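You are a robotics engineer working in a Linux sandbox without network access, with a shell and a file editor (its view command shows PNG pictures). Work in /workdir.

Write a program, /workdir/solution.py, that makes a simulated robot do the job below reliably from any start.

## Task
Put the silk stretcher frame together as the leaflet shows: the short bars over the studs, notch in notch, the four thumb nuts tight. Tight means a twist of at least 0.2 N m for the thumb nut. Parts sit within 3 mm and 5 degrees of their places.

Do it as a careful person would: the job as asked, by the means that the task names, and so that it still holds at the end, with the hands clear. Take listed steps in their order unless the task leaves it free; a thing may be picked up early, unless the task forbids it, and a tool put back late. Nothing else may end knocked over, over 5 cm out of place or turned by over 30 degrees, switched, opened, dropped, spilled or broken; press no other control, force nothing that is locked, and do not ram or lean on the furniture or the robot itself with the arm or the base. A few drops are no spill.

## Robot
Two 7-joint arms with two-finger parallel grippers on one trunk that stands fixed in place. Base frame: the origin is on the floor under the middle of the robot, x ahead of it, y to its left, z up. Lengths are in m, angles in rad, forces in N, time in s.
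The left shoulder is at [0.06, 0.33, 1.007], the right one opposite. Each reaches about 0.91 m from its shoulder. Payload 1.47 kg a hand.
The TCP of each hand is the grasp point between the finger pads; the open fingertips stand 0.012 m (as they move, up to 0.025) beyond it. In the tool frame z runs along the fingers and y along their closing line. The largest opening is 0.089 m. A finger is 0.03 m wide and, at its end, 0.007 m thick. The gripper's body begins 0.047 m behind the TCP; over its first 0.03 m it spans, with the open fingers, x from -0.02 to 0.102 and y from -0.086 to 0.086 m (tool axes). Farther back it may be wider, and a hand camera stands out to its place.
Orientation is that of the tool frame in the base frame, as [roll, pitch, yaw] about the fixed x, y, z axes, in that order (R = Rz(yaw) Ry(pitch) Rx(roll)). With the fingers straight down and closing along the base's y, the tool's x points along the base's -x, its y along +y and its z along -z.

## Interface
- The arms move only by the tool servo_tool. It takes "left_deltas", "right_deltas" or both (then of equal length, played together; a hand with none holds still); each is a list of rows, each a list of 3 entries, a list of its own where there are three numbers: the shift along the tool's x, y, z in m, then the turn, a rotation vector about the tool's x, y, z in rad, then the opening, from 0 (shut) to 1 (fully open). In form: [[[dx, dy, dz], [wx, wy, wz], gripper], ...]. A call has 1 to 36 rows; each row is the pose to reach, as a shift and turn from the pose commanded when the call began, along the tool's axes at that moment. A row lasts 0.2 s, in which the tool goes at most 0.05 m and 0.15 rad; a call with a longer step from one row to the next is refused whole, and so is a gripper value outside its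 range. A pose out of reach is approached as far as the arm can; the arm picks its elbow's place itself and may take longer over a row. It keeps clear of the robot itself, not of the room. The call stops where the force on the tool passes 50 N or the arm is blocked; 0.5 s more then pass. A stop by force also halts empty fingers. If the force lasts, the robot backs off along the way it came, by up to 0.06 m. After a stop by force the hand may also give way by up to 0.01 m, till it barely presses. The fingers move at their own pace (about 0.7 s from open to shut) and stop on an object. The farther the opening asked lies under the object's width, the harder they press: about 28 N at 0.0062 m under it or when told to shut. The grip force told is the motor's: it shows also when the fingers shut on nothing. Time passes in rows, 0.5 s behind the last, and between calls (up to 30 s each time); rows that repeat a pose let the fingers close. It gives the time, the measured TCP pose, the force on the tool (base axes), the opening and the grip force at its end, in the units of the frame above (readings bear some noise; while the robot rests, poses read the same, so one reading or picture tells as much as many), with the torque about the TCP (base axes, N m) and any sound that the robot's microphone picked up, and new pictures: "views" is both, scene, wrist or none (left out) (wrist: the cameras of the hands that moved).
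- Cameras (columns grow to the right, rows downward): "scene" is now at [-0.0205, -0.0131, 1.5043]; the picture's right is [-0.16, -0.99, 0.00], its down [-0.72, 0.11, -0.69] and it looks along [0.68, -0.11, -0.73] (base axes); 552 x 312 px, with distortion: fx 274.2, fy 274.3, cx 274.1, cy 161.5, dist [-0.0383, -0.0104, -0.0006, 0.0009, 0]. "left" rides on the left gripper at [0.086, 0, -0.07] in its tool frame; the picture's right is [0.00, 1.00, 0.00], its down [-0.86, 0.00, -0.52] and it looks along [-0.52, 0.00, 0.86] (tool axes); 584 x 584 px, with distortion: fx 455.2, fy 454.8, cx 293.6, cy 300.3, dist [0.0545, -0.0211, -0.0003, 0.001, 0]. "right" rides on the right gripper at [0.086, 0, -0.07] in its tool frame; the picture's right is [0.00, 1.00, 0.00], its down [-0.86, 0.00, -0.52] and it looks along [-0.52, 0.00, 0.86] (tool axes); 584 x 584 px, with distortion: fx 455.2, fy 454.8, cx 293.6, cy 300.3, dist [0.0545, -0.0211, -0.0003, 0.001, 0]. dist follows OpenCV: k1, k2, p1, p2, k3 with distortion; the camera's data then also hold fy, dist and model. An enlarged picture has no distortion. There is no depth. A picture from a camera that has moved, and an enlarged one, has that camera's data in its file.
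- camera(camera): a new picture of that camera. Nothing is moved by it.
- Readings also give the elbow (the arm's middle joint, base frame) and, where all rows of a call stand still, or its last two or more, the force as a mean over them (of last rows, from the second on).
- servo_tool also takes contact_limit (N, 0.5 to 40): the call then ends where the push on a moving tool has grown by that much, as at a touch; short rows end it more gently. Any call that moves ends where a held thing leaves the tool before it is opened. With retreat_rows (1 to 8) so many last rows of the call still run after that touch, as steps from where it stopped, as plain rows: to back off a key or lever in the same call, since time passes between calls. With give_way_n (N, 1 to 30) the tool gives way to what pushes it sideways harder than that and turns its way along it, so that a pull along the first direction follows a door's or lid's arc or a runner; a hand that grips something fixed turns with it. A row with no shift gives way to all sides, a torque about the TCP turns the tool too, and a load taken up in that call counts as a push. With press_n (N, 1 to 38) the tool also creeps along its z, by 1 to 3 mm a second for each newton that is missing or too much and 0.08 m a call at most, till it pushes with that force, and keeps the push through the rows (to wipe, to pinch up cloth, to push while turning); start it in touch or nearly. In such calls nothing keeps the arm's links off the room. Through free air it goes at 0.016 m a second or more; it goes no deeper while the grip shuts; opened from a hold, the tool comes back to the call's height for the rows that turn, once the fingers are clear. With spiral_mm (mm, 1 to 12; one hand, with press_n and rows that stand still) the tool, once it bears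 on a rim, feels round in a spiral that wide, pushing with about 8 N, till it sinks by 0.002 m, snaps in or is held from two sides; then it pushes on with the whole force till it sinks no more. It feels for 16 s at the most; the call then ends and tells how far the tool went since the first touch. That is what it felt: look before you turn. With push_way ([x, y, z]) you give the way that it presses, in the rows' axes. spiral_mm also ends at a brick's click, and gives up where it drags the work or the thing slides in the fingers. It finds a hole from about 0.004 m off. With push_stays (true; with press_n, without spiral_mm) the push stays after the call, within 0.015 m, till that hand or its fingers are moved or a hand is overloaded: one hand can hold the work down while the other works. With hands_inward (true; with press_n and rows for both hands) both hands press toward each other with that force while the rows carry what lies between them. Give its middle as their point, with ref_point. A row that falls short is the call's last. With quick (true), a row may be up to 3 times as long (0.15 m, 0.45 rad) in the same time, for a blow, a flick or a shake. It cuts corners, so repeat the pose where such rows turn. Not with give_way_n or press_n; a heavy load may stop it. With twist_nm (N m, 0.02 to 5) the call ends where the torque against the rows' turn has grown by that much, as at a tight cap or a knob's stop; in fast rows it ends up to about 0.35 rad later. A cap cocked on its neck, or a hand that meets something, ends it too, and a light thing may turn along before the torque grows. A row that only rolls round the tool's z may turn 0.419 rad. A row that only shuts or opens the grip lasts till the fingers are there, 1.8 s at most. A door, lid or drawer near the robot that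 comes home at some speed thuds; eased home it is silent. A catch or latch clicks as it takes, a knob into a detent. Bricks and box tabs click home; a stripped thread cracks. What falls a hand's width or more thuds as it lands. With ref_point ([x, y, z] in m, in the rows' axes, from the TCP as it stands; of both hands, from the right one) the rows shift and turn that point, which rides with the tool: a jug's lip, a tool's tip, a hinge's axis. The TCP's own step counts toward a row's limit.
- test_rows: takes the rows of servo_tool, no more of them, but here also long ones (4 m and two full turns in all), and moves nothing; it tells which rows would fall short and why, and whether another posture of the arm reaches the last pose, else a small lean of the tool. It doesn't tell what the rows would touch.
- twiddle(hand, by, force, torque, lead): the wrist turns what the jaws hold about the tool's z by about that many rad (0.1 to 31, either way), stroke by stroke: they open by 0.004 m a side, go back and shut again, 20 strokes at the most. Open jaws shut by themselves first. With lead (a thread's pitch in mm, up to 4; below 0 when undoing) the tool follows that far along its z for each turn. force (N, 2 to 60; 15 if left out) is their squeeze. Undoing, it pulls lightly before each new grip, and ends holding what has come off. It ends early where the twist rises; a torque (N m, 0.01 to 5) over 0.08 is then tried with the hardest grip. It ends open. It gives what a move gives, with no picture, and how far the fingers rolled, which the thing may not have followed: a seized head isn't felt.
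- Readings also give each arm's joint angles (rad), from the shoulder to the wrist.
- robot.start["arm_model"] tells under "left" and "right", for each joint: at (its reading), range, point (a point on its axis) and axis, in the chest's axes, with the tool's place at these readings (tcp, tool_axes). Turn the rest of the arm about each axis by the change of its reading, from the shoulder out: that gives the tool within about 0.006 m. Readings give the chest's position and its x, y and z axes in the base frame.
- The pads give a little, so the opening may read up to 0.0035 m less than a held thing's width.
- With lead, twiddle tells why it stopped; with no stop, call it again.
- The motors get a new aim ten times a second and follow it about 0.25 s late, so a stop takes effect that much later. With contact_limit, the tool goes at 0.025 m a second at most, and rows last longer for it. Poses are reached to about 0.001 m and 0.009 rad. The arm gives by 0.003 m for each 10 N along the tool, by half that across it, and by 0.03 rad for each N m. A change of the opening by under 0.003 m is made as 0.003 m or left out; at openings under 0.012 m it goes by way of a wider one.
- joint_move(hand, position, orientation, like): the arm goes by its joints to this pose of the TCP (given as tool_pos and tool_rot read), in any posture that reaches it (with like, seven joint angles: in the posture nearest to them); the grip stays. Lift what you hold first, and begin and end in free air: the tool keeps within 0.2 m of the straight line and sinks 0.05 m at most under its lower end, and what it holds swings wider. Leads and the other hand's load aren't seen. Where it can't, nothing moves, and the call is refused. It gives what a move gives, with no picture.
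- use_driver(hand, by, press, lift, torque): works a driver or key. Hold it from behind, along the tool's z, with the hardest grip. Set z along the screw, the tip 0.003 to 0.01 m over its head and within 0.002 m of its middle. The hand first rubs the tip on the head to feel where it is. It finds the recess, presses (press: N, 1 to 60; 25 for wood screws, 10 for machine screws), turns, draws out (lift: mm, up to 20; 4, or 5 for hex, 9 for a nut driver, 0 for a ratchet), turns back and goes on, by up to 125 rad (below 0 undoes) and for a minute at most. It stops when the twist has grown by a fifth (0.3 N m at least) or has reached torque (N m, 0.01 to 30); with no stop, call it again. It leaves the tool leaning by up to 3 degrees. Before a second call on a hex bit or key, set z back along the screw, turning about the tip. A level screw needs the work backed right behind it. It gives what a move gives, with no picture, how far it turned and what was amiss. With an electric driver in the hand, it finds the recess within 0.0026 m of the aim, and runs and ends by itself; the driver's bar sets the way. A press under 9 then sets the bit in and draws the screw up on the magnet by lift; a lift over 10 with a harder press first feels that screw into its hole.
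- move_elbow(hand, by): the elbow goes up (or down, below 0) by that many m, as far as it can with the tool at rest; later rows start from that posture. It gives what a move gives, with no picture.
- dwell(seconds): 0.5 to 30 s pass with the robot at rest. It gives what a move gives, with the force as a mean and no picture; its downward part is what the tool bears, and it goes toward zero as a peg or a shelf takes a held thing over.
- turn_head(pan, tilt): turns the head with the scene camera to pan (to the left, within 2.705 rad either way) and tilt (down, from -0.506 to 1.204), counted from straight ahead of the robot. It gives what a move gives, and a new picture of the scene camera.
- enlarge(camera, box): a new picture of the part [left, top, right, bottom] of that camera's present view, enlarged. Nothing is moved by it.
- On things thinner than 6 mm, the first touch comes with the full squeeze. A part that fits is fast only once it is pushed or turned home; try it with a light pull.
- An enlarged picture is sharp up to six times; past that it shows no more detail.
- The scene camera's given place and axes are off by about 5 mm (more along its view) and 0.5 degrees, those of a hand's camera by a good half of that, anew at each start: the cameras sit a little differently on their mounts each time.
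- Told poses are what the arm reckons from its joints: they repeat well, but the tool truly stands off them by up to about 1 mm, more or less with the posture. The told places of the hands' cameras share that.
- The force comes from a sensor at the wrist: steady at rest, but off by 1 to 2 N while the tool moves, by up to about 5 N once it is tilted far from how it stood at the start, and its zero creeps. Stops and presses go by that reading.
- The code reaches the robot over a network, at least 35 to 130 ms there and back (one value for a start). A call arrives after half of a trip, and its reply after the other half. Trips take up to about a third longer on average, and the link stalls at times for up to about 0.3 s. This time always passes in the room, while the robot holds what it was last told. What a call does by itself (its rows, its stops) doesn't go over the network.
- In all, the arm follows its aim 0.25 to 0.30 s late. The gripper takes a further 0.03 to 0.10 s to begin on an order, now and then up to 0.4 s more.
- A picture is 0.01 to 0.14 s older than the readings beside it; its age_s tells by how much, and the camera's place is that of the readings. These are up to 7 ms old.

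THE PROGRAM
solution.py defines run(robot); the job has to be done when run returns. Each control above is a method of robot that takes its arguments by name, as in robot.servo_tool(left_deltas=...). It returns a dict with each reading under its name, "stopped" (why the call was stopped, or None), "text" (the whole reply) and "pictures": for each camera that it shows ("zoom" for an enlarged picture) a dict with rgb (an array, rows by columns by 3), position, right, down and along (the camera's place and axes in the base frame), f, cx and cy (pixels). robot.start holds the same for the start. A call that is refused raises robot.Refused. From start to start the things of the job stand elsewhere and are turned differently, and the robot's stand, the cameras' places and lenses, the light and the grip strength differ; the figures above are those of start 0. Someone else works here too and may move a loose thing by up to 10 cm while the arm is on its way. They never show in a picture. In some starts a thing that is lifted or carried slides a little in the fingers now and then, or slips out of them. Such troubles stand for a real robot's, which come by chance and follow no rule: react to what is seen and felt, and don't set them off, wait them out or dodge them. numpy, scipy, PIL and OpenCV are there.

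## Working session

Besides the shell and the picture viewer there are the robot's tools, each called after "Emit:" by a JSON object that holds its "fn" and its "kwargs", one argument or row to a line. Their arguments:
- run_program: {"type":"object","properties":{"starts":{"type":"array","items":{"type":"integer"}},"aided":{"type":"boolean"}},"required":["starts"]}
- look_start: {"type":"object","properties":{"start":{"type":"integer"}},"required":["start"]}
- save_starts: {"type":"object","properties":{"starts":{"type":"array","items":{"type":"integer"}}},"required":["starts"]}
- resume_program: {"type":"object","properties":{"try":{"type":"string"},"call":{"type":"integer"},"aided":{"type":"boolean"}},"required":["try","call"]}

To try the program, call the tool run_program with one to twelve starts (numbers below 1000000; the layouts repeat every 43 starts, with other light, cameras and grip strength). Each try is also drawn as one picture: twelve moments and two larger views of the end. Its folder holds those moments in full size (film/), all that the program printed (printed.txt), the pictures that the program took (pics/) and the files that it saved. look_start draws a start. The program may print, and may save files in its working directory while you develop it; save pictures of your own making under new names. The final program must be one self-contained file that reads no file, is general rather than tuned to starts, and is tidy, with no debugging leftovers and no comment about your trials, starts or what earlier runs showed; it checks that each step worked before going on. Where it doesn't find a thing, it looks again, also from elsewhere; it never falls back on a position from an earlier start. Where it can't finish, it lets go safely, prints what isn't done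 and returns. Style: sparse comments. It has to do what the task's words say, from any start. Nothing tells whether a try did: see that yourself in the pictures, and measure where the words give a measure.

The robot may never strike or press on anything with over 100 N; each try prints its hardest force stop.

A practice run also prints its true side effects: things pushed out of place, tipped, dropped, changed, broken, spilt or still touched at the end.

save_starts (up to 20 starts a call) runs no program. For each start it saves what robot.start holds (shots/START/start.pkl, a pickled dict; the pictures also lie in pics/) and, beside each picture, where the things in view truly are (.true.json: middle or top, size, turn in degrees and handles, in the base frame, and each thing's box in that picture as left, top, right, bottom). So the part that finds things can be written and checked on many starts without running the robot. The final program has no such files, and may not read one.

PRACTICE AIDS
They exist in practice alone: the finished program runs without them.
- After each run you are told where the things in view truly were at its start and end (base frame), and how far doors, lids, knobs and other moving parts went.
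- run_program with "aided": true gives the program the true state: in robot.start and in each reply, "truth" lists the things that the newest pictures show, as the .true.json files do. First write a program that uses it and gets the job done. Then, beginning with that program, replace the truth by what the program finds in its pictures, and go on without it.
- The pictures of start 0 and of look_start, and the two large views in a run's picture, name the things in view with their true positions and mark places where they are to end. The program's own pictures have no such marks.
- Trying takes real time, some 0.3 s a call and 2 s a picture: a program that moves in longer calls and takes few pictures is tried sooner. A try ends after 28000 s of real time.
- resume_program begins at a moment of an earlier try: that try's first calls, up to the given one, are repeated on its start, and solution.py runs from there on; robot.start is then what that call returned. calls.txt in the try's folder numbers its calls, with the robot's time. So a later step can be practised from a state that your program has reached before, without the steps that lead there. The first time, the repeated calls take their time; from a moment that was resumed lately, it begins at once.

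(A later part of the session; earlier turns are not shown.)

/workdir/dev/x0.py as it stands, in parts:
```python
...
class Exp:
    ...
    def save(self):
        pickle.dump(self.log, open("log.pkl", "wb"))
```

View /workdir/dev/ends038.png

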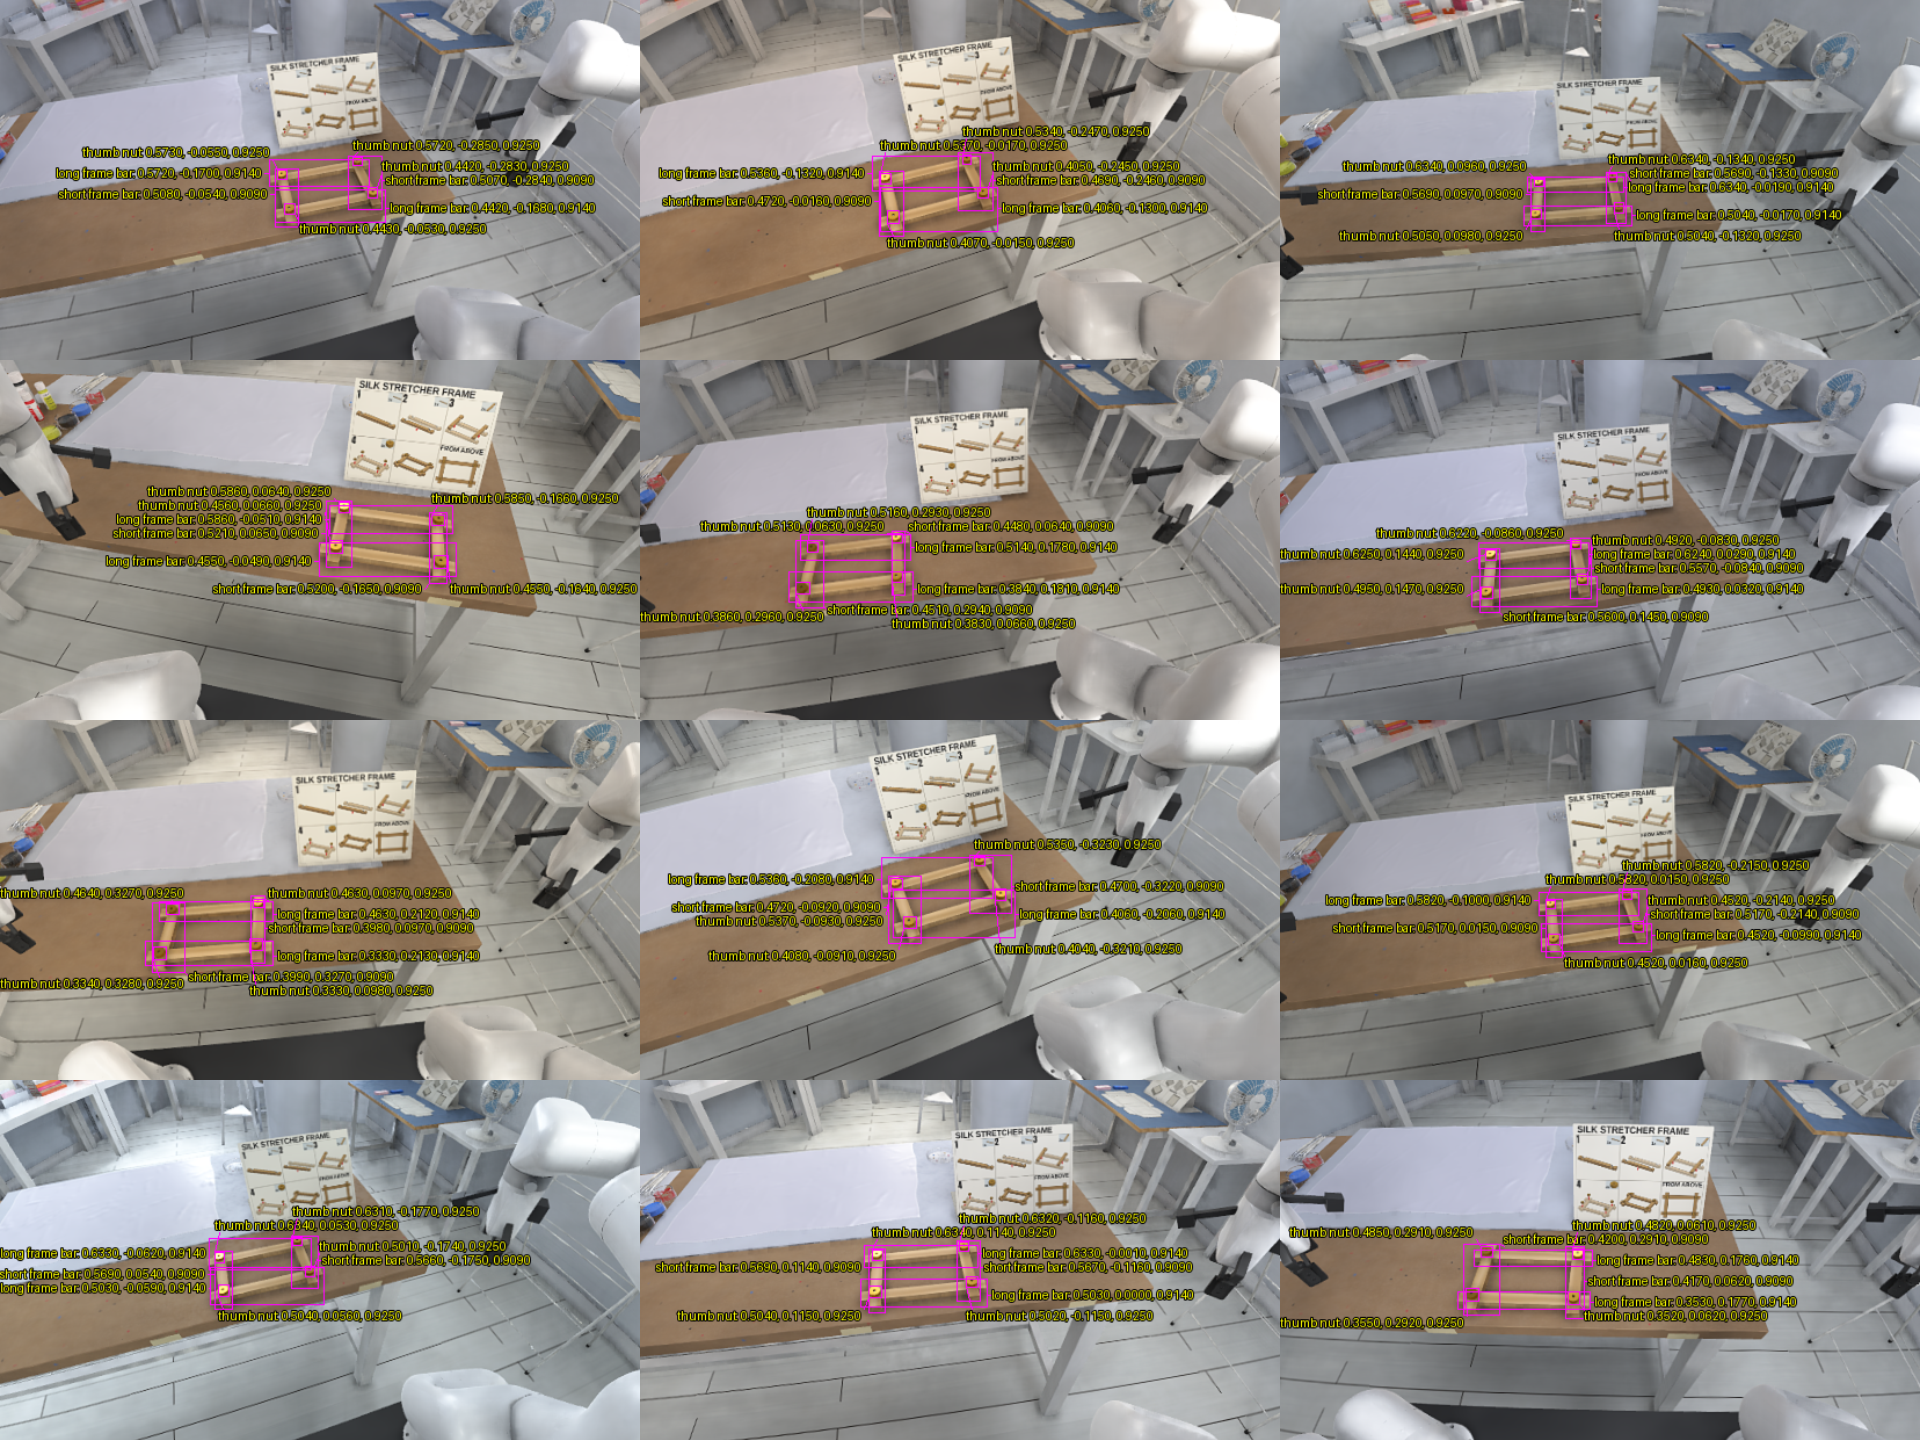

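```bash
cd /workdir && for s in 1003 1021 1035; do echo == $s; ls runs/038_start$s/pics | grep png | head -40 | tr '\n' ' '; echo; grep -c . runs/038_start$s/calls.txt; done; grep -h "did not close" runs/03[3-7]_*/notes.txt | head; sed -n 30,75p runs/038_start1035/calls.txt | tr '\n' ';'
```

```text
== 1003
000_left.png 000_right.png 000_scene.png 004_left.png 006_left.png 010_right.png 013_right.png 020_right.png 022_right.png 025_right.png 027_right.png 030_right.png 034_left.png 036_left.png 039_left.png 041_left.png 044_left.png 050_right.png 059_right.png 061_right.png 067_left.png 073_left.png 077_right.png 080_right.png 082_right.png 087_right.png 091_right.png 098_right.png 100_right.png 104_left.png 106_left.png 108_left.png 110_left.png 114_right.png 118_right.png 123_right.png 131_right.png 133_right.png 138_right.png 141_right.png 
415
== 1021
000_left.png 000_right.png 000_scene.png 004_right.png 006_right.png 010_left.png 013_left.png 015_left.png 018_left.png 020_left.png 023_left.png 025_left.png 029_right.png 032_right.png 034_right.png 037_right.png 039_right.png 049_left.png 054_left.png 058_left.png 068_right.png 073_right.png 078_right.png 087_left.png 089_left.png 094_left.png 097_left.png 106_left.png 108_left.png 116_left.png 119_left.png 124_right.png 126_right.png 130_left.png 132_left.png 134_left.png 137_left.png 141_left.png 144_left.png 150_left.png 
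446
== 1035
000_left.png 000_right.png 000_scene.png 004_left.png 006_left.png 011_right.png 013_right.png 016_right.png 022_right.png 025_right.png 027_right.png 030_right.png 034_left.png 036_left.png 039_left.png 041_left.png 044_left.png 049_right.png 061_right.png 064_right.png 069_left.png 075_left.png 079_right.png 081_right.png 084_right.png 088_right.png 092_right.png 100_left.png 105_left.png 109_left.png 116_left.png 121_left.png 124_left.png 133_right.png 137_right.png 144_right.png 146_right.png 151_left.png 153_left.png 157_right.png 
501
 104.5 c49 SETBACK the fingers did not close on the thumb nut
  79.8 c39 SETBACK the fingers did not close on the thumb nut
  73.0 c36 SETBACK the fingers did not close on the thumb nut
30 61.1 s camera;31 64.0 s servo_tool;32 64.0 s camera;33 67.7 s servo_tool;34 67.8 s camera;35 74.3 s servo_tool;36 79.9 s servo_tool;37 80.0 s camera;38 81.3 s servo_tool;39 83.7 s servo_tool;40 84.9 s servo_tool;41 86.2 s servo_tool;42 88.4 s servo_tool;43 93.8 s servo_tool;44 95.0 s servo_tool;45 96.9 s joint_move;46 97.9 s servo_tool;47 98.0 s camera;48 100.3 s servo_tool;49 100.4 s camera;50 105.3 s servo_tool;51 110.5 s servo_tool;52 114.9 s servo_tool;53 115.0 s camera;54 117.2 s servo_tool;55 118.5 s servo_tool;56 121.7 s joint_move;57 122.7 s servo_tool;58 122.8 s camera;59 129.3 s servo_tool;60 134.1 s servo_tool;61 134.2 s camera;62 135.9 s servo_tool;63 136.0 s camera;64 144.6 s servo_tool;65 144.7 s camera;66 146.0 s servo_tool;67 148.4 s servo_tool;68 149.4 s servo_tool;69 149.5 s camera;70 151.2 s servo_tool;71 154.2 s servo_tool;72 154.3 s camera;73 155.6 s servo_tool;74 158.8 s servo_tool;75 159.8 s servo_tool;
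```

```bash
cd /workdir && python - <<'EOF'
from PIL import Image, ImageDraw
rows = [(1035, "049_right 061_right 064_right 079_right 084_right"), (1003, "050_right 059_right 061_right 077_right 080_right"), (1021, "049_left 054_left 058_left 068_right 073_right")]
m = Image.new('RGB', (400*5, 400*3))
for r, (s, names) in enumerate(rows):
    for c, n in enumerate(names.split()):
        im = Image.open(f'/workdir/runs/038_start{s}/pics/{n}.png').convert('RGB').resize((400, 400))
        ImageDraw.Draw(im).text((5, 5), f'{s} {n}', fill=(255, 0, 255))
        m.paste(im, (400*c, 400*r))
m.save('/workdir/dev/m.png')
EOF
sed -n 34,60p runs/038_start1003/calls.txt | tr '\n' ';'; echo; sed -n 34,100p runs/038_start1021/calls.txt | tr '\n' ';'
```

```text
34 69.2 s camera;35 75.3 s servo_tool;36 80.9 s servo_tool;37 82.8 s servo_tool;38 82.9 s camera;39 84.3 s servo_tool;40 86.8 s servo_tool;41 88.0 s servo_tool;42 89.1 s servo_tool;43 91.4 s servo_tool;44 95.9 s servo_tool;45 96.0 s camera;46 98.4 s servo_tool;47 98.6 s camera;48 103.7 s servo_tool;49 109.0 s servo_tool;50 113.5 s servo_tool;51 113.6 s camera;52 115.9 s servo_tool;53 117.2 s servo_tool;54 120.4 s joint_move;55 121.5 s servo_tool;56 121.6 s camera;57 127.6 s servo_tool;58 132.5 s servo_tool;59 132.7 s camera;60 134.6 s servo_tool;
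34 72.8 s servo_tool;35 74.6 s servo_tool;36 76.8 s joint_move;37 78.8 s servo_tool;38 78.8 s camera;39 80.1 s servo_tool;40 82.5 s servo_tool;41 83.7 s servo_tool;42 83.7 s camera;43 85.4 s servo_tool;44 89.0 s servo_tool;45 89.0 s camera;46 90.3 s servo_tool;47 93.6 s servo_tool;48 94.6 s servo_tool;49 96.2 s servo_tool;50 98.4 s servo_tool;51 103.6 s servo_tool;52 106.6 s servo_tool;53 106.6 s camera;54 107.9 s servo_tool;55 110.3 s servo_tool;56 111.5 s servo_tool;57 111.6 s camera;58 113.2 s servo_tool;59 114.2 s servo_tool;60 117.6 s servo_tool;61 117.7 s camera;62 118.9 s servo_tool;63 122.4 s servo_tool;64 123.4 s servo_tool;65 125.0 s servo_tool;66 129.6 s servo_tool;67 132.2 s servo_tool;68 132.2 s camera;69 136.1 s servo_tool;70 136.2 s camera;71 137.4 s servo_tool;72 139.8 s servo_tool;73 140.8 s servo_tool;74 141.0 s camera;75 142.7 s servo_tool;76 146.3 s servo_tool;77 146.3 s camera;78 147.6 s servo_tool;79 150.8 s servo_tool;80 151.8 s servo_tool;81 152.8 s servo_tool;82 154.4 s servo_tool;83 158.2 s servo_tool;84 158.3 s camera;85 160.8 s servo_tool;86 160.8 s camera;87 162.1 s servo_tool;88 164.5 s servo_tool;89 165.7 s servo_tool;90 166.9 s servo_tool;91 169.1 s servo_tool;92 174.7 s servo_tool;93 174.8 s camera;94 177.0 s servo_tool;95 177.1 s camera;96 182.3 s servo_tool;97 187.7 s servo_tool;98 188.9 s servo_tool;99 188.9 s camera;100 191.2 s servo_tool;
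```

View /workdir/dev/m.png

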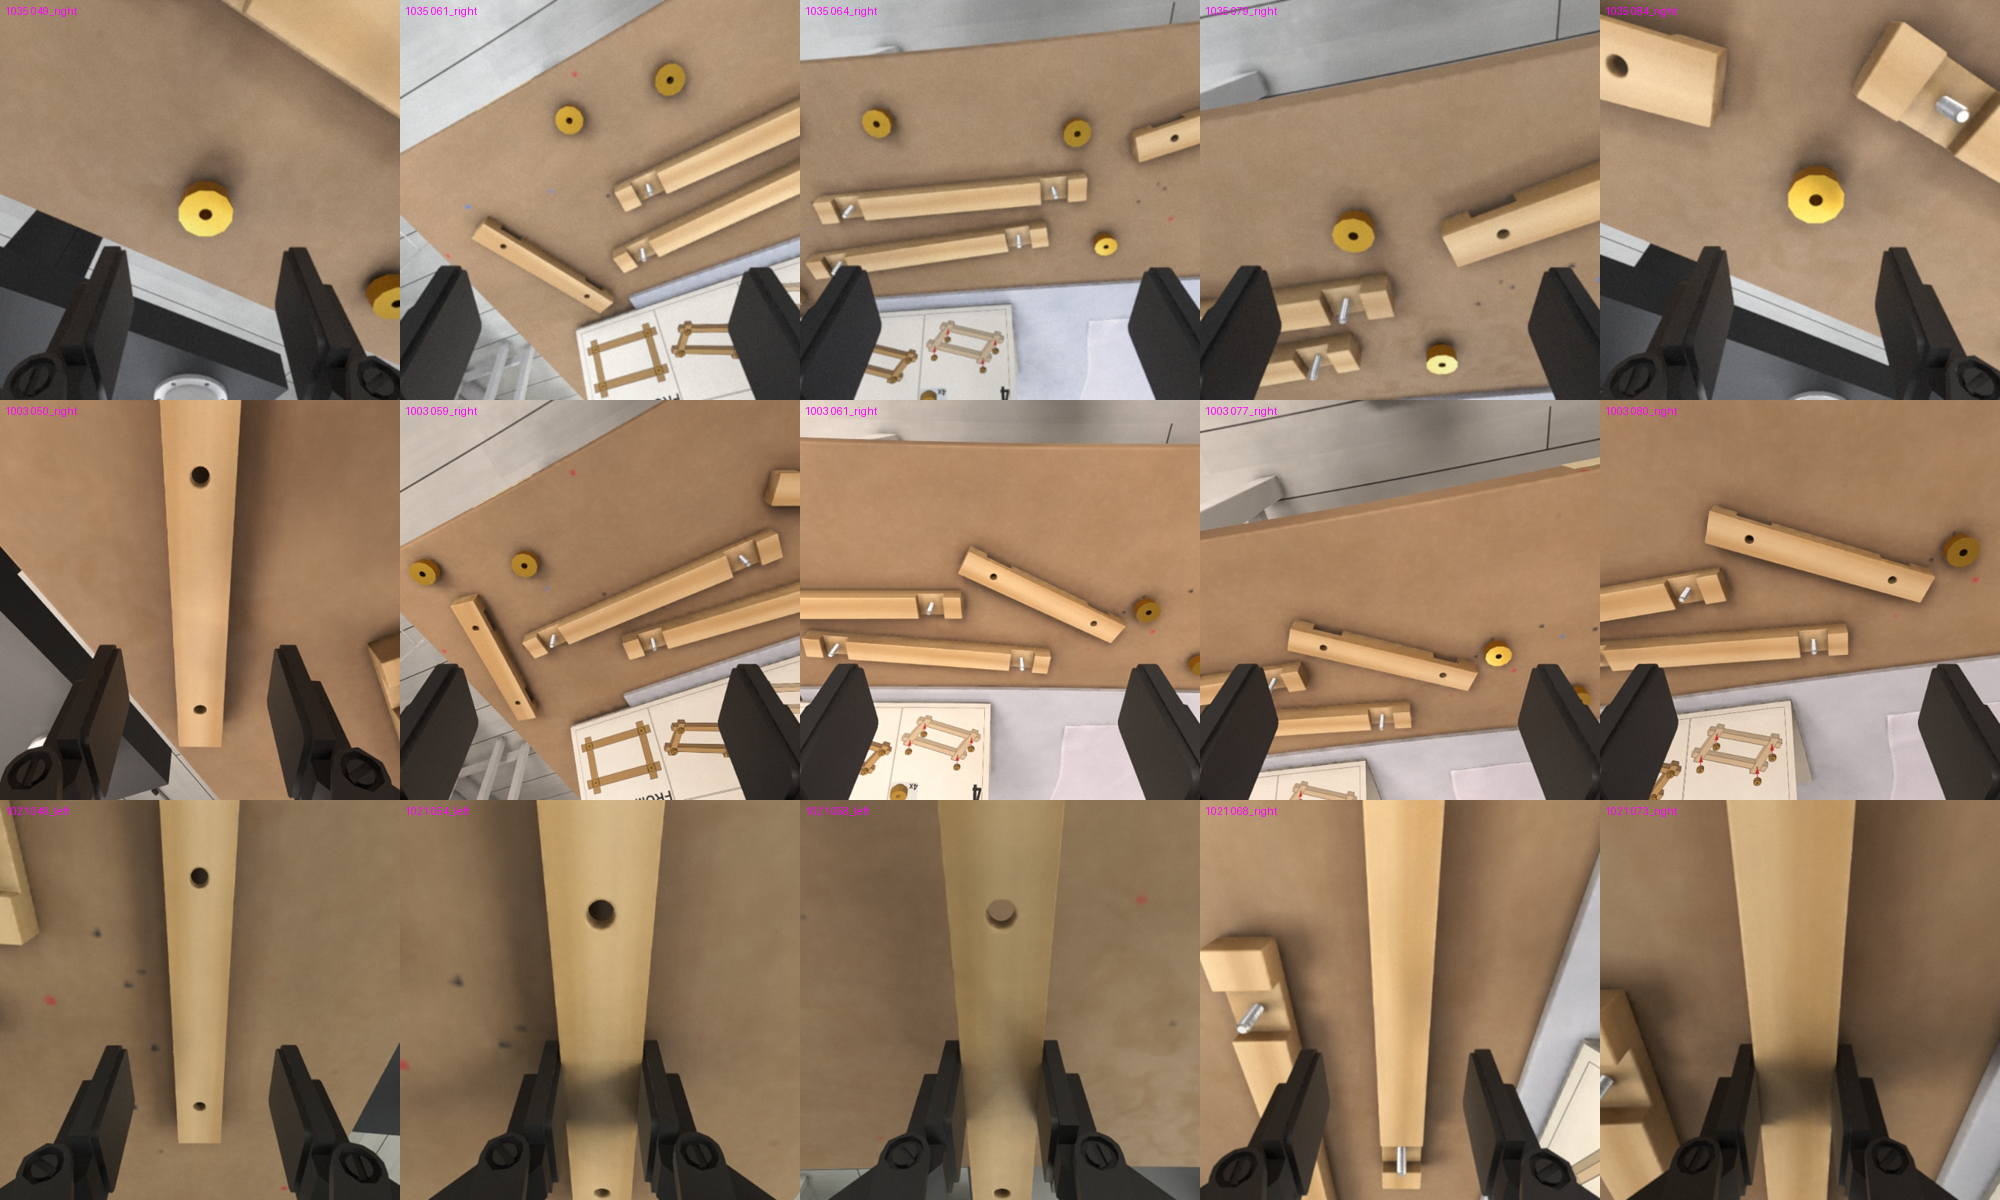

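```bash
cd /workdir && python - <<'EOF'
from PIL import Image, ImageDraw
names = "010_left 013_left 106_left 108_left 116_left 119_left 130_left 132_left".split()
m = Image.new('RGB', (400*4, 400*2))
for k, n in enumerate(names):
    im = Image.open(f'/workdir/runs/038_start1021/pics/{n}.png').convert('RGB').resize((400, 400))
    ImageDraw.Draw(im).text((5, 5), n, fill=(255, 0, 255))
    m.paste(im, (400*(k%4), 400*(k//4)))
m.save('/workdir/dev/m.png')
EOF
```

```text
(no output)
```

View /workdir/dev/m.png

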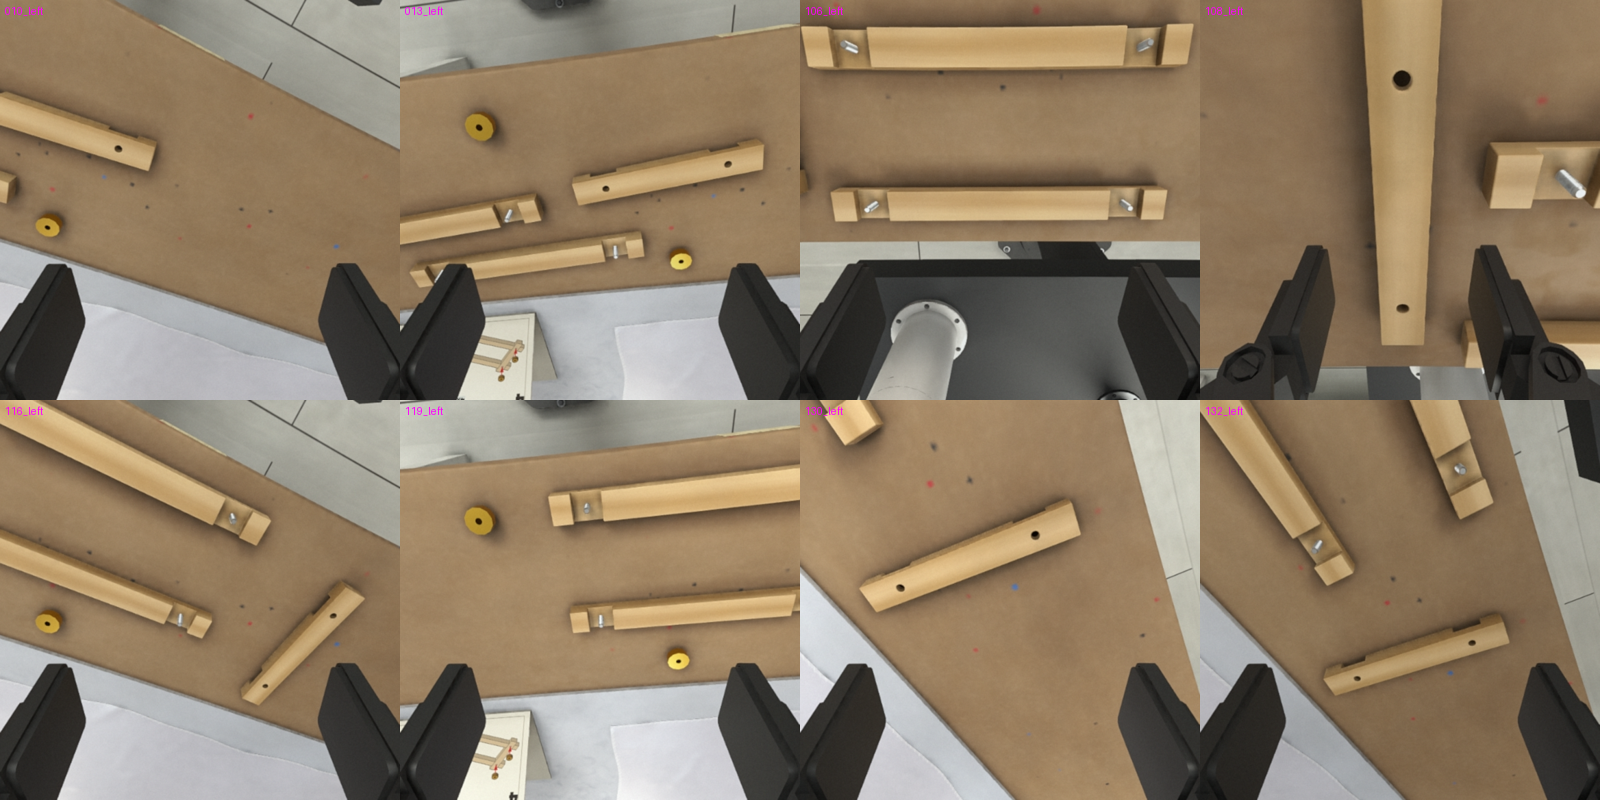

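Emit:
{"fn": "run_program", "kwargs": {
  "starts": [2021,2022,2023,2025,2026,2028,2029,2030,2031,2033,2034,2036]
}}

```text
start 2021: the program ran to its end; ended at 842 s after 376 calls; force stops 0; side effects: none; picture: runs/039_start2021/film.png
truly, at the start (base frame, m): long frame bar middle [0.602, -0.151, 0.914], turned 89.0 degrees; long frame bar middle [0.54, -0.13, 0.914], turned -85.0 degrees; short frame bar middle [0.45, 0.046, 0.909], turned 99.0 degrees; short frame bar middle [0.573, -0.389, 0.909], turned -11.0 degrees; thumb nut middle [0.474, -0.163, 0.907], turned -163.0 degrees; thumb nut middle [0.414, -0.169, 0.907], turned 41.0 degrees; thumb nut middle [0.458, -0.314, 0.907], turned -18.0 degrees
truly, at the end (base frame, m): long frame bar middle [0.452, 0.023, 0.914], turned 90.0 degrees; long frame bar middle [0.582, 0.022, 0.914], turned -90.0 degrees; short frame bar middle [0.518, 0.137, 0.909], turned 179.0 degrees; short frame bar middle [0.516, -0.092, 0.909], turned 0.0 degrees; thumb nut middle [0.582, 0.137, 0.925], turned -56.0 degrees; thumb nut middle [0.453, 0.138, 0.925], turned 153.0 degrees; thumb nut middle [0.582, -0.093, 0.925], turned 112.0 degrees; thumb nut middle [0.451, -0.092, 0.925], turned -86.0 degrees
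Setback: the thumb nut slipped out of the fingers.
The frame is together and its four thumb nuts are tight.

start 2022: the program ran to its end; ended at 1093 s after 524 calls; force stops 0; side effects: none; picture: runs/039_start2022/film.png
truly, at the start (base frame, m): long frame bar middle [0.686, -0.105, 0.914], turned -95.0 degrees; long frame bar middle [0.613, -0.085, 0.914], turned -87.0 degrees; short frame bar middle [0.617, 0.207, 0.909], turned 108.0 degrees; short frame bar middle [0.644, -0.324, 0.909], turned 2.0 degrees; thumb nut middle [0.5, 0.174, 0.907], turned -137.0 degrees; thumb nut middle [0.542, -0.385, 0.907], turned 165.0 degrees; thumb nut middle [0.517, 0.035, 0.907], turned 10.0 degrees; thumb nut middle [0.539, -0.043, 0.907], turned -19.0 degrees
truly, at the end (base frame, m): long frame bar middle [0.497, -0.068, 0.914], turned -91.0 degrees; long frame bar middle [0.626, -0.069, 0.914], turned -91.0 degrees; short frame bar middle [0.563, 0.046, 0.909], turned 179.0 degrees; short frame bar middle [0.56, -0.183, 0.909], turned -1.0 degrees; thumb nut middle [0.499, 0.047, 0.925], turned -66.0 degrees; thumb nut middle [0.625, -0.184, 0.925], turned -110.0 degrees; thumb nut middle [0.628, 0.046, 0.925], turned 75.0 degrees; thumb nut middle [0.495, -0.182, 0.925], turned 45.0 degrees
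Setback: the thumb nut slipped out of the fingers.
Setback: the long bar slipped out of the fingers.
Setback: the short bar slipped out of the fingers.
Setback: the thumb nut slipped out of the fingers.
The frame is together and its four thumb nuts are tight.

start 2023: the program ran to its end; ended at 983 s after 456 calls; force stops 0; side effects: none; picture: runs/039_start2023/film.png
truly, at the start (base frame, m): long frame bar middle [0.537, -0.117, 0.914], turned -83.0 degrees; long frame bar middle [0.45, -0.162, 0.914], turned -93.0 degrees; short frame bar middle [0.459, 0.075, 0.909], turned 6.0 degrees; short frame bar middle [0.335, -0.187, 0.909], turned -93.0 degrees; thumb nut middle [0.348, 0.236, 0.907], turned 67.0 degrees; thumb nut middle [0.575, -0.369, 0.907], turned -174.0 degrees; thumb nut middle [0.339, 0.139, 0.907], turned -6.0 degrees; thumb nut middle [0.39, -0.174, 0.907], turned -81.0 degrees; frame leaflet middle [0.699, -0.2, 1.02], turned -90.0 degrees
truly, at the end (base frame, m): long frame bar middle [0.485, -0.117, 0.914], turned -90.0 degrees; long frame bar middle [0.355, -0.116, 0.914], turned -90.0 degrees; short frame bar middle [0.421, -0.002, 0.909], turned 0.0 degrees; short frame bar middle [0.42, -0.231, 0.909], turned 180.0 degrees; thumb nut middle [0.356, -0.001, 0.925], turned 103.0 degrees; thumb nut middle [0.485, -0.232, 0.925], turned 48.0 degrees; thumb nut middle [0.486, -0.002, 0.925], turned 63.0 degrees; thumb nut middle [0.354, -0.231, 0.925], turned -155.0 degrees
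Setback: the thumb nut slipped out of the fingers.
Setback: a long bar is not where it should be.
Setback: the long bar slipped out of the fingers.
The frame is together and its four thumb nuts are tight.

start 2025: the program ran to its end; ended at 802 s after 356 calls; force stops 0; side effects: none; picture: runs/039_start2025/film.png
truly, at the start (base frame, m): long frame bar middle [0.515, -0.18, 0.914], turned -90.0 degrees; long frame bar middle [0.408, -0.193, 0.914], turned 111.0 degrees; short frame bar middle [0.545, 0.132, 0.909], turned 88.0 degrees; short frame bar middle [0.479, -0.434, 0.909], turned 24.0 degrees; thumb nut middle [0.421, 0.081, 0.907], turned 9.0 degrees; thumb nut middle [0.321, -0.475, 0.907], turned -37.0 degrees; thumb nut middle [0.559, -0.071, 0.907], turned 1.0 degrees; thumb nut middle [0.316, -0.419, 0.907], turned -73.0 degrees; frame leaflet middle [0.699, -0.25, 1.02], turned -90.0 degrees
truly, at the end (base frame, m): long frame bar middle [0.487, -0.141, 0.914], turned -91.0 degrees; long frame bar middle [0.356, -0.139, 0.914], turned 89.0 degrees; short frame bar middle [0.424, -0.025, 0.909], turned 179.0 degrees; short frame bar middle [0.419, -0.254, 0.909], turned -1.0 degrees; thumb nut middle [0.489, -0.026, 0.925], turned 77.0 degrees; thumb nut middle [0.354, -0.254, 0.925], turned 83.0 degrees; thumb nut middle [0.359, -0.024, 0.925], turned -33.0 degrees; thumb nut middle [0.485, -0.255, 0.925], turned 20.0 degrees
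Setback: the long bar slipped out of the fingers.
The frame is together and its four thumb nuts are tight.

start 2026: the program ran to its end; ended at 752 s after 353 calls; force stops 0; side effects: none; picture: runs/039_start2026/film.png
truly, at the start (base frame, m): long frame bar middle [0.535, -0.172, 0.914], turned -81.0 degrees; long frame bar middle [0.427, -0.199, 0.914], turned 91.0 degrees; short frame bar middle [0.517, 0.016, 0.909], turned 5.0 degrees; short frame bar middle [0.475, -0.406, 0.909], turned -9.0 degrees; thumb nut middle [0.579, 0.111, 0.907], turned 99.0 degrees; thumb nut middle [0.542, -0.475, 0.907], turned -107.0 degrees; thumb nut middle [0.478, 0.105, 0.907], turned 112.0 degrees; thumb nut middle [0.45, -0.475, 0.907], turned -8.0 degrees
truly, at the end (base frame, m): long frame bar middle [0.536, -0.178, 0.914], turned -90.0 degrees; long frame bar middle [0.406, -0.178, 0.914], turned 90.0 degrees; short frame bar middle [0.472, -0.063, 0.909], turned 0.0 degrees; short frame bar middle [0.471, -0.292, 0.909], turned 0.0 degrees; thumb nut middle [0.407, -0.063, 0.925], turned -96.0 degrees; thumb nut middle [0.536, -0.293, 0.925], turned -13.0 degrees; thumb nut middle [0.537, -0.063, 0.925], turned -170.0 degrees; thumb nut middle [0.406, -0.293, 0.925], turned 90.0 degrees
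The frame is together and its four thumb nuts are tight.

start 2028: the program ran to its end; ended at 847 s after 380 calls; force stops 0; side effects: none; picture: runs/039_start2028/film.png
truly, at the start (base frame, m): long frame bar middle [0.475, 0.079, 0.914], turned 83.0 degrees; long frame bar middle [0.552, 0.025, 0.914], turned -90.0 degrees; short frame bar middle [0.567, 0.372, 0.909], turned -133.0 degrees; short frame bar middle [0.551, -0.254, 0.909], turned 0.0 degrees; thumb nut middle [0.635, 0.071, 0.907], turned -62.0 degrees; thumb nut middle [0.576, -0.162, 0.907], turned 126.0 degrees; thumb nut middle [0.627, 0.188, 0.907], turned -49.0 degrees; thumb nut middle [0.566, -0.32, 0.907], turned -40.0 degrees
truly, at the end (base frame, m): long frame bar middle [0.434, 0.0, 0.914], turned 89.0 degrees; long frame bar middle [0.564, -0.002, 0.914], turned -91.0 degrees; short frame bar middle [0.501, 0.115, 0.909], turned 179.0 degrees; short frame bar middle [0.498, -0.115, 0.909], turned -1.0 degrees; thumb nut middle [0.563, -0.117, 0.925], turned 104.0 degrees; thumb nut middle [0.436, 0.115, 0.925], turned 174.0 degrees; thumb nut middle [0.566, 0.113, 0.925], turned 95.0 degrees; thumb nut middle [0.433, -0.115, 0.925], turned 68.0 degrees
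Setback: the fingers did not close on the thumb nut.
The frame is together and its four thumb nuts are tight.

start 2029: the program ran to its end; ended at 835 s after 383 calls; force stops 0; side effects: none; picture: runs/039_start2029/film.png
truly, at the start (base frame, m): long frame bar middle [0.564, -0.176, 0.914], turned -97.0 degrees; long frame bar middle [0.464, -0.206, 0.914], turned -83.0 degrees; short frame bar middle [0.525, 0.08, 0.909], turned -139.0 degrees; short frame bar middle [0.535, -0.437, 0.909], turned -4.0 degrees; thumb nut middle [0.404, -0.014, 0.907], turned 152.0 degrees; thumb nut middle [0.387, -0.253, 0.907], turned -26.0 degrees; thumb nut middle [0.537, 0.191, 0.907], turned 136.0 degrees; thumb nut middle [0.365, -0.432, 0.907], turned 113.0 degrees
truly, at the end (base frame, m): long frame bar middle [0.536, -0.2, 0.914], turned -90.0 degrees; long frame bar middle [0.406, -0.2, 0.914], turned -90.0 degrees; short frame bar middle [0.471, -0.086, 0.909], turned -180.0 degrees; short frame bar middle [0.47, -0.315, 0.909], turned 0.0 degrees; thumb nut middle [0.405, -0.315, 0.925], turned 172.0 degrees; thumb nut middle [0.406, -0.085, 0.925], turned 48.0 degrees; thumb nut middle [0.536, -0.085, 0.925], turned -164.0 degrees; thumb nut middle [0.535, -0.315, 0.925], turned -153.0 degrees
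Setback: a short bar is not where it should be.
The frame is together and its four thumb nuts are tight.

start 2030: the program ran to its end; ended at 767 s after 349 calls; force stops 0; side effects: none; picture: runs/039_start2030/film.png
truly, at the start (base frame, m): long frame bar middle [0.513, -0.107, 0.914], turned -87.0 degrees; long frame bar middle [0.331, -0.112, 0.914], turned 91.0 degrees; short frame bar middle [0.425, 0.104, 0.909], turned 6.0 degrees; short frame bar middle [0.484, -0.361, 0.909], turned 172.0 degrees; thumb nut middle [0.454, -0.156, 0.907], turned 157.0 degrees; thumb nut middle [0.455, -0.42, 0.907], turned 82.0 degrees; thumb nut middle [0.407, -0.034, 0.907], turned -139.0 degrees; thumb nut middle [0.456, -0.293, 0.907], turned -98.0 degrees; frame leaflet middle [0.699, -0.2, 1.02], turned -90.0 degrees
truly, at the end (base frame, m): long frame bar middle [0.486, 0.148, 0.914], turned -91.0 degrees; long frame bar middle [0.356, 0.15, 0.914], turned 89.0 degrees; short frame bar middle [0.422, 0.264, 0.909], turned 0.0 degrees; short frame bar middle [0.42, 0.034, 0.909], turned 180.0 degrees; thumb nut middle [0.487, 0.263, 0.925], turned -89.0 degrees; thumb nut middle [0.485, 0.033, 0.925], turned -145.0 degrees; thumb nut middle [0.357, 0.265, 0.925], turned -29.0 degrees; thumb nut middle [0.355, 0.035, 0.925], turned 28.0 degrees
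The frame is together and its four thumb nuts are tight.

start 2031: the program ran to its end; ended at 748 s after 345 calls; force stops 0; side effects: none; picture: runs/039_start2031/film.png
truly, at the start (base frame, m): long frame bar middle [0.522, -0.13, 0.914], turned -94.0 degrees; long frame bar middle [0.411, -0.148, 0.914], turned -88.0 degrees; short frame bar middle [0.448, 0.076, 0.909], turned -8.0 degrees; short frame bar middle [0.436, -0.345, 0.909], turned 8.0 degrees; thumb nut middle [0.455, 0.139, 0.907], turned 101.0 degrees; thumb nut middle [0.462, -0.038, 0.907], turned -75.0 degrees; thumb nut middle [0.342, 0.175, 0.907], turned 131.0 degrees; thumb nut middle [0.632, -0.41, 0.907], turned 180.0 degrees; frame leaflet middle [0.699, -0.2, 1.02], turned -90.0 degrees
truly, at the end (base frame, m): long frame bar middle [0.356, -0.12, 0.914], turned -90.0 degrees; long frame bar middle [0.485, -0.121, 0.914], turned -90.0 degrees; short frame bar middle [0.421, -0.005, 0.909], turned -1.0 degrees; short frame bar middle [0.42, -0.235, 0.909], turned 0.0 degrees; thumb nut middle [0.486, -0.006, 0.925], turned 171.0 degrees; thumb nut middle [0.356, -0.005, 0.925], turned 5.0 degrees; thumb nut middle [0.485, -0.236, 0.925], turned 156.0 degrees; thumb nut middle [0.355, -0.235, 0.925], turned 50.0 degrees
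The frame is together and its four thumb nuts are tight.

start 2033: the program ran to its end; ended at 888 s after 421 calls; force stops 0; side effects: none; picture: runs/039_start2033/film.png
truly, at the start (base frame, m): long frame bar middle [0.529, -0.154, 0.914], turned -90.0 degrees; long frame bar middle [0.435, -0.179, 0.914], turned -86.0 degrees; short frame bar middle [0.36, 0.011, 0.909], turned -101.0 degrees; short frame bar middle [0.481, -0.385, 0.909], turned 6.0 degrees; thumb nut middle [0.316, -0.214, 0.907], turned 53.0 degrees; thumb nut middle [0.351, -0.464, 0.907], turned -42.0 degrees; thumb nut middle [0.432, 0.037, 0.907], turned -123.0 degrees; thumb nut middle [0.339, -0.276, 0.907], turned -52.0 degrees; frame leaflet middle [0.699, -0.25, 1.02], turned -90.0 degrees
truly, at the end (base frame, m): long frame bar middle [0.359, 0.221, 0.914], turned -89.0 degrees; long frame bar middle [0.488, 0.222, 0.914], turned -90.0 degrees; short frame bar middle [0.422, 0.336, 0.909], turned 1.0 degrees; short frame bar middle [0.424, 0.107, 0.909], turned 1.0 degrees; thumb nut middle [0.358, 0.336, 0.925], turned -168.0 degrees; thumb nut middle [0.36, 0.106, 0.925], turned 121.0 degrees; thumb nut middle [0.487, 0.337, 0.925], turned 1.0 degrees; thumb nut middle [0.489, 0.107, 0.925], turned 55.0 degrees
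Setback: the short bar slipped out of the fingers.
The frame is together and its four thumb nuts are tight.

start 2034: the program ran to its end; ended at 821 s after 392 calls; force stops 0; side effects: none; picture: runs/039_start2034/film.png
truly, at the start (base frame, m): long frame bar middle [0.59, -0.142, 0.914], turned -95.0 degrees; long frame bar middle [0.475, 0.05, 0.914], turned 99.0 degrees; short frame bar middle [0.627, 0.211, 0.909], turned -89.0 degrees; short frame bar middle [0.525, -0.393, 0.909], turned -2.0 degrees; thumb nut middle [0.489, -0.274, 0.907], turned -159.0 degrees; thumb nut middle [0.493, -0.192, 0.907], turned -135.0 degrees; thumb nut middle [0.574, 0.145, 0.907], turned 138.0 degrees
truly, at the end (base frame, m): long frame bar middle [0.582, -0.06, 0.914], turned -91.0 degrees; long frame bar middle [0.452, -0.057, 0.914], turned 89.0 degrees; short frame bar middle [0.52, 0.056, 0.909], turned -1.0 degrees; short frame bar middle [0.515, -0.174, 0.909], turned -1.0 degrees; thumb nut middle [0.454, 0.058, 0.925], turned -36.0 degrees; thumb nut middle [0.58, -0.175, 0.925], turned -64.0 degrees; thumb nut middle [0.584, 0.055, 0.925], turned -152.0 degrees; thumb nut middle [0.45, -0.172, 0.925], turned 178.0 degrees
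Setback: a short bar is not where it should be.
The frame is together and its four thumb nuts are tight.

start 2036: the program ran to its end; ended at 1035 s after 538 calls; force stops 0; side effects: foam board was pushed out of place; scarf was pushed out of place; picture: runs/039_start2036/film.png
truly, at the start (base frame, m): long frame bar middle [0.673, -0.054, 0.914], turned -83.0 degrees; long frame bar middle [0.565, -0.062, 0.914], turned -92.0 degrees; short frame bar middle [0.565, 0.157, 0.909], turned -3.0 degrees; short frame bar middle [0.494, -0.181, 0.909], turned -90.0 degrees; thumb nut middle [0.679, 0.269, 0.907], turned 113.0 degrees; thumb nut middle [0.525, -0.319, 0.907], turned 141.0 degrees; thumb nut middle [0.702, 0.212, 0.907], turned -93.0 degrees; thumb nut middle [0.603, -0.29, 0.907], turned -76.0 degrees
truly, at the end (base frame, m): long frame bar middle [0.684, 0.26, 0.914], turned -120.0 degrees; long frame bar middle [0.571, 0.326, 0.914], turned -119.0 degrees; short frame bar middle [0.684, 0.393, 0.909], turned -31.0 degrees; short frame bar middle [0.571, 0.193, 0.909], turned 150.0 degrees; thumb nut middle [0.74, 0.36, 0.931], turned 19.0 degrees; thumb nut middle [0.628, 0.426, 0.931], turned 73.0 degrees; thumb nut middle [0.515, 0.226, 0.931], turned 33.0 degrees; thumb nut middle [0.627, 0.16, 0.931], turned -167.0 degrees
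Setback: the short bar slipped out of the fingers.
Setback: the fingers did not close on the thumb nut.
Setback: the thumb nut slipped out of the fingers.
Setback: the thumb nut does not go over its stud.
Setback: something is in the way of the thumb nut.
Setback: something is in the way of the thumb nut.
Setback: something is in the way of the thumb nut.
Setback: something is in the way of the thumb nut.
Setback: something is in the way of the thumb nut.
Setback: something is in the way of the thumb nut.
Setback: something is in the way of the thumb nut.
Setback: the thumb nut slipped out of the fingers.
Setback: the right arm does not get to its place.
Setback: the right arm does not get to its place.
Setback: the right arm does not get to its place.
Setback: the right arm does not get to its place.
Setback: the right arm does not get to its place.
Setback: the right arm does not get to its place.
Not done. Left are thumb nuts to tighten: 4.
```

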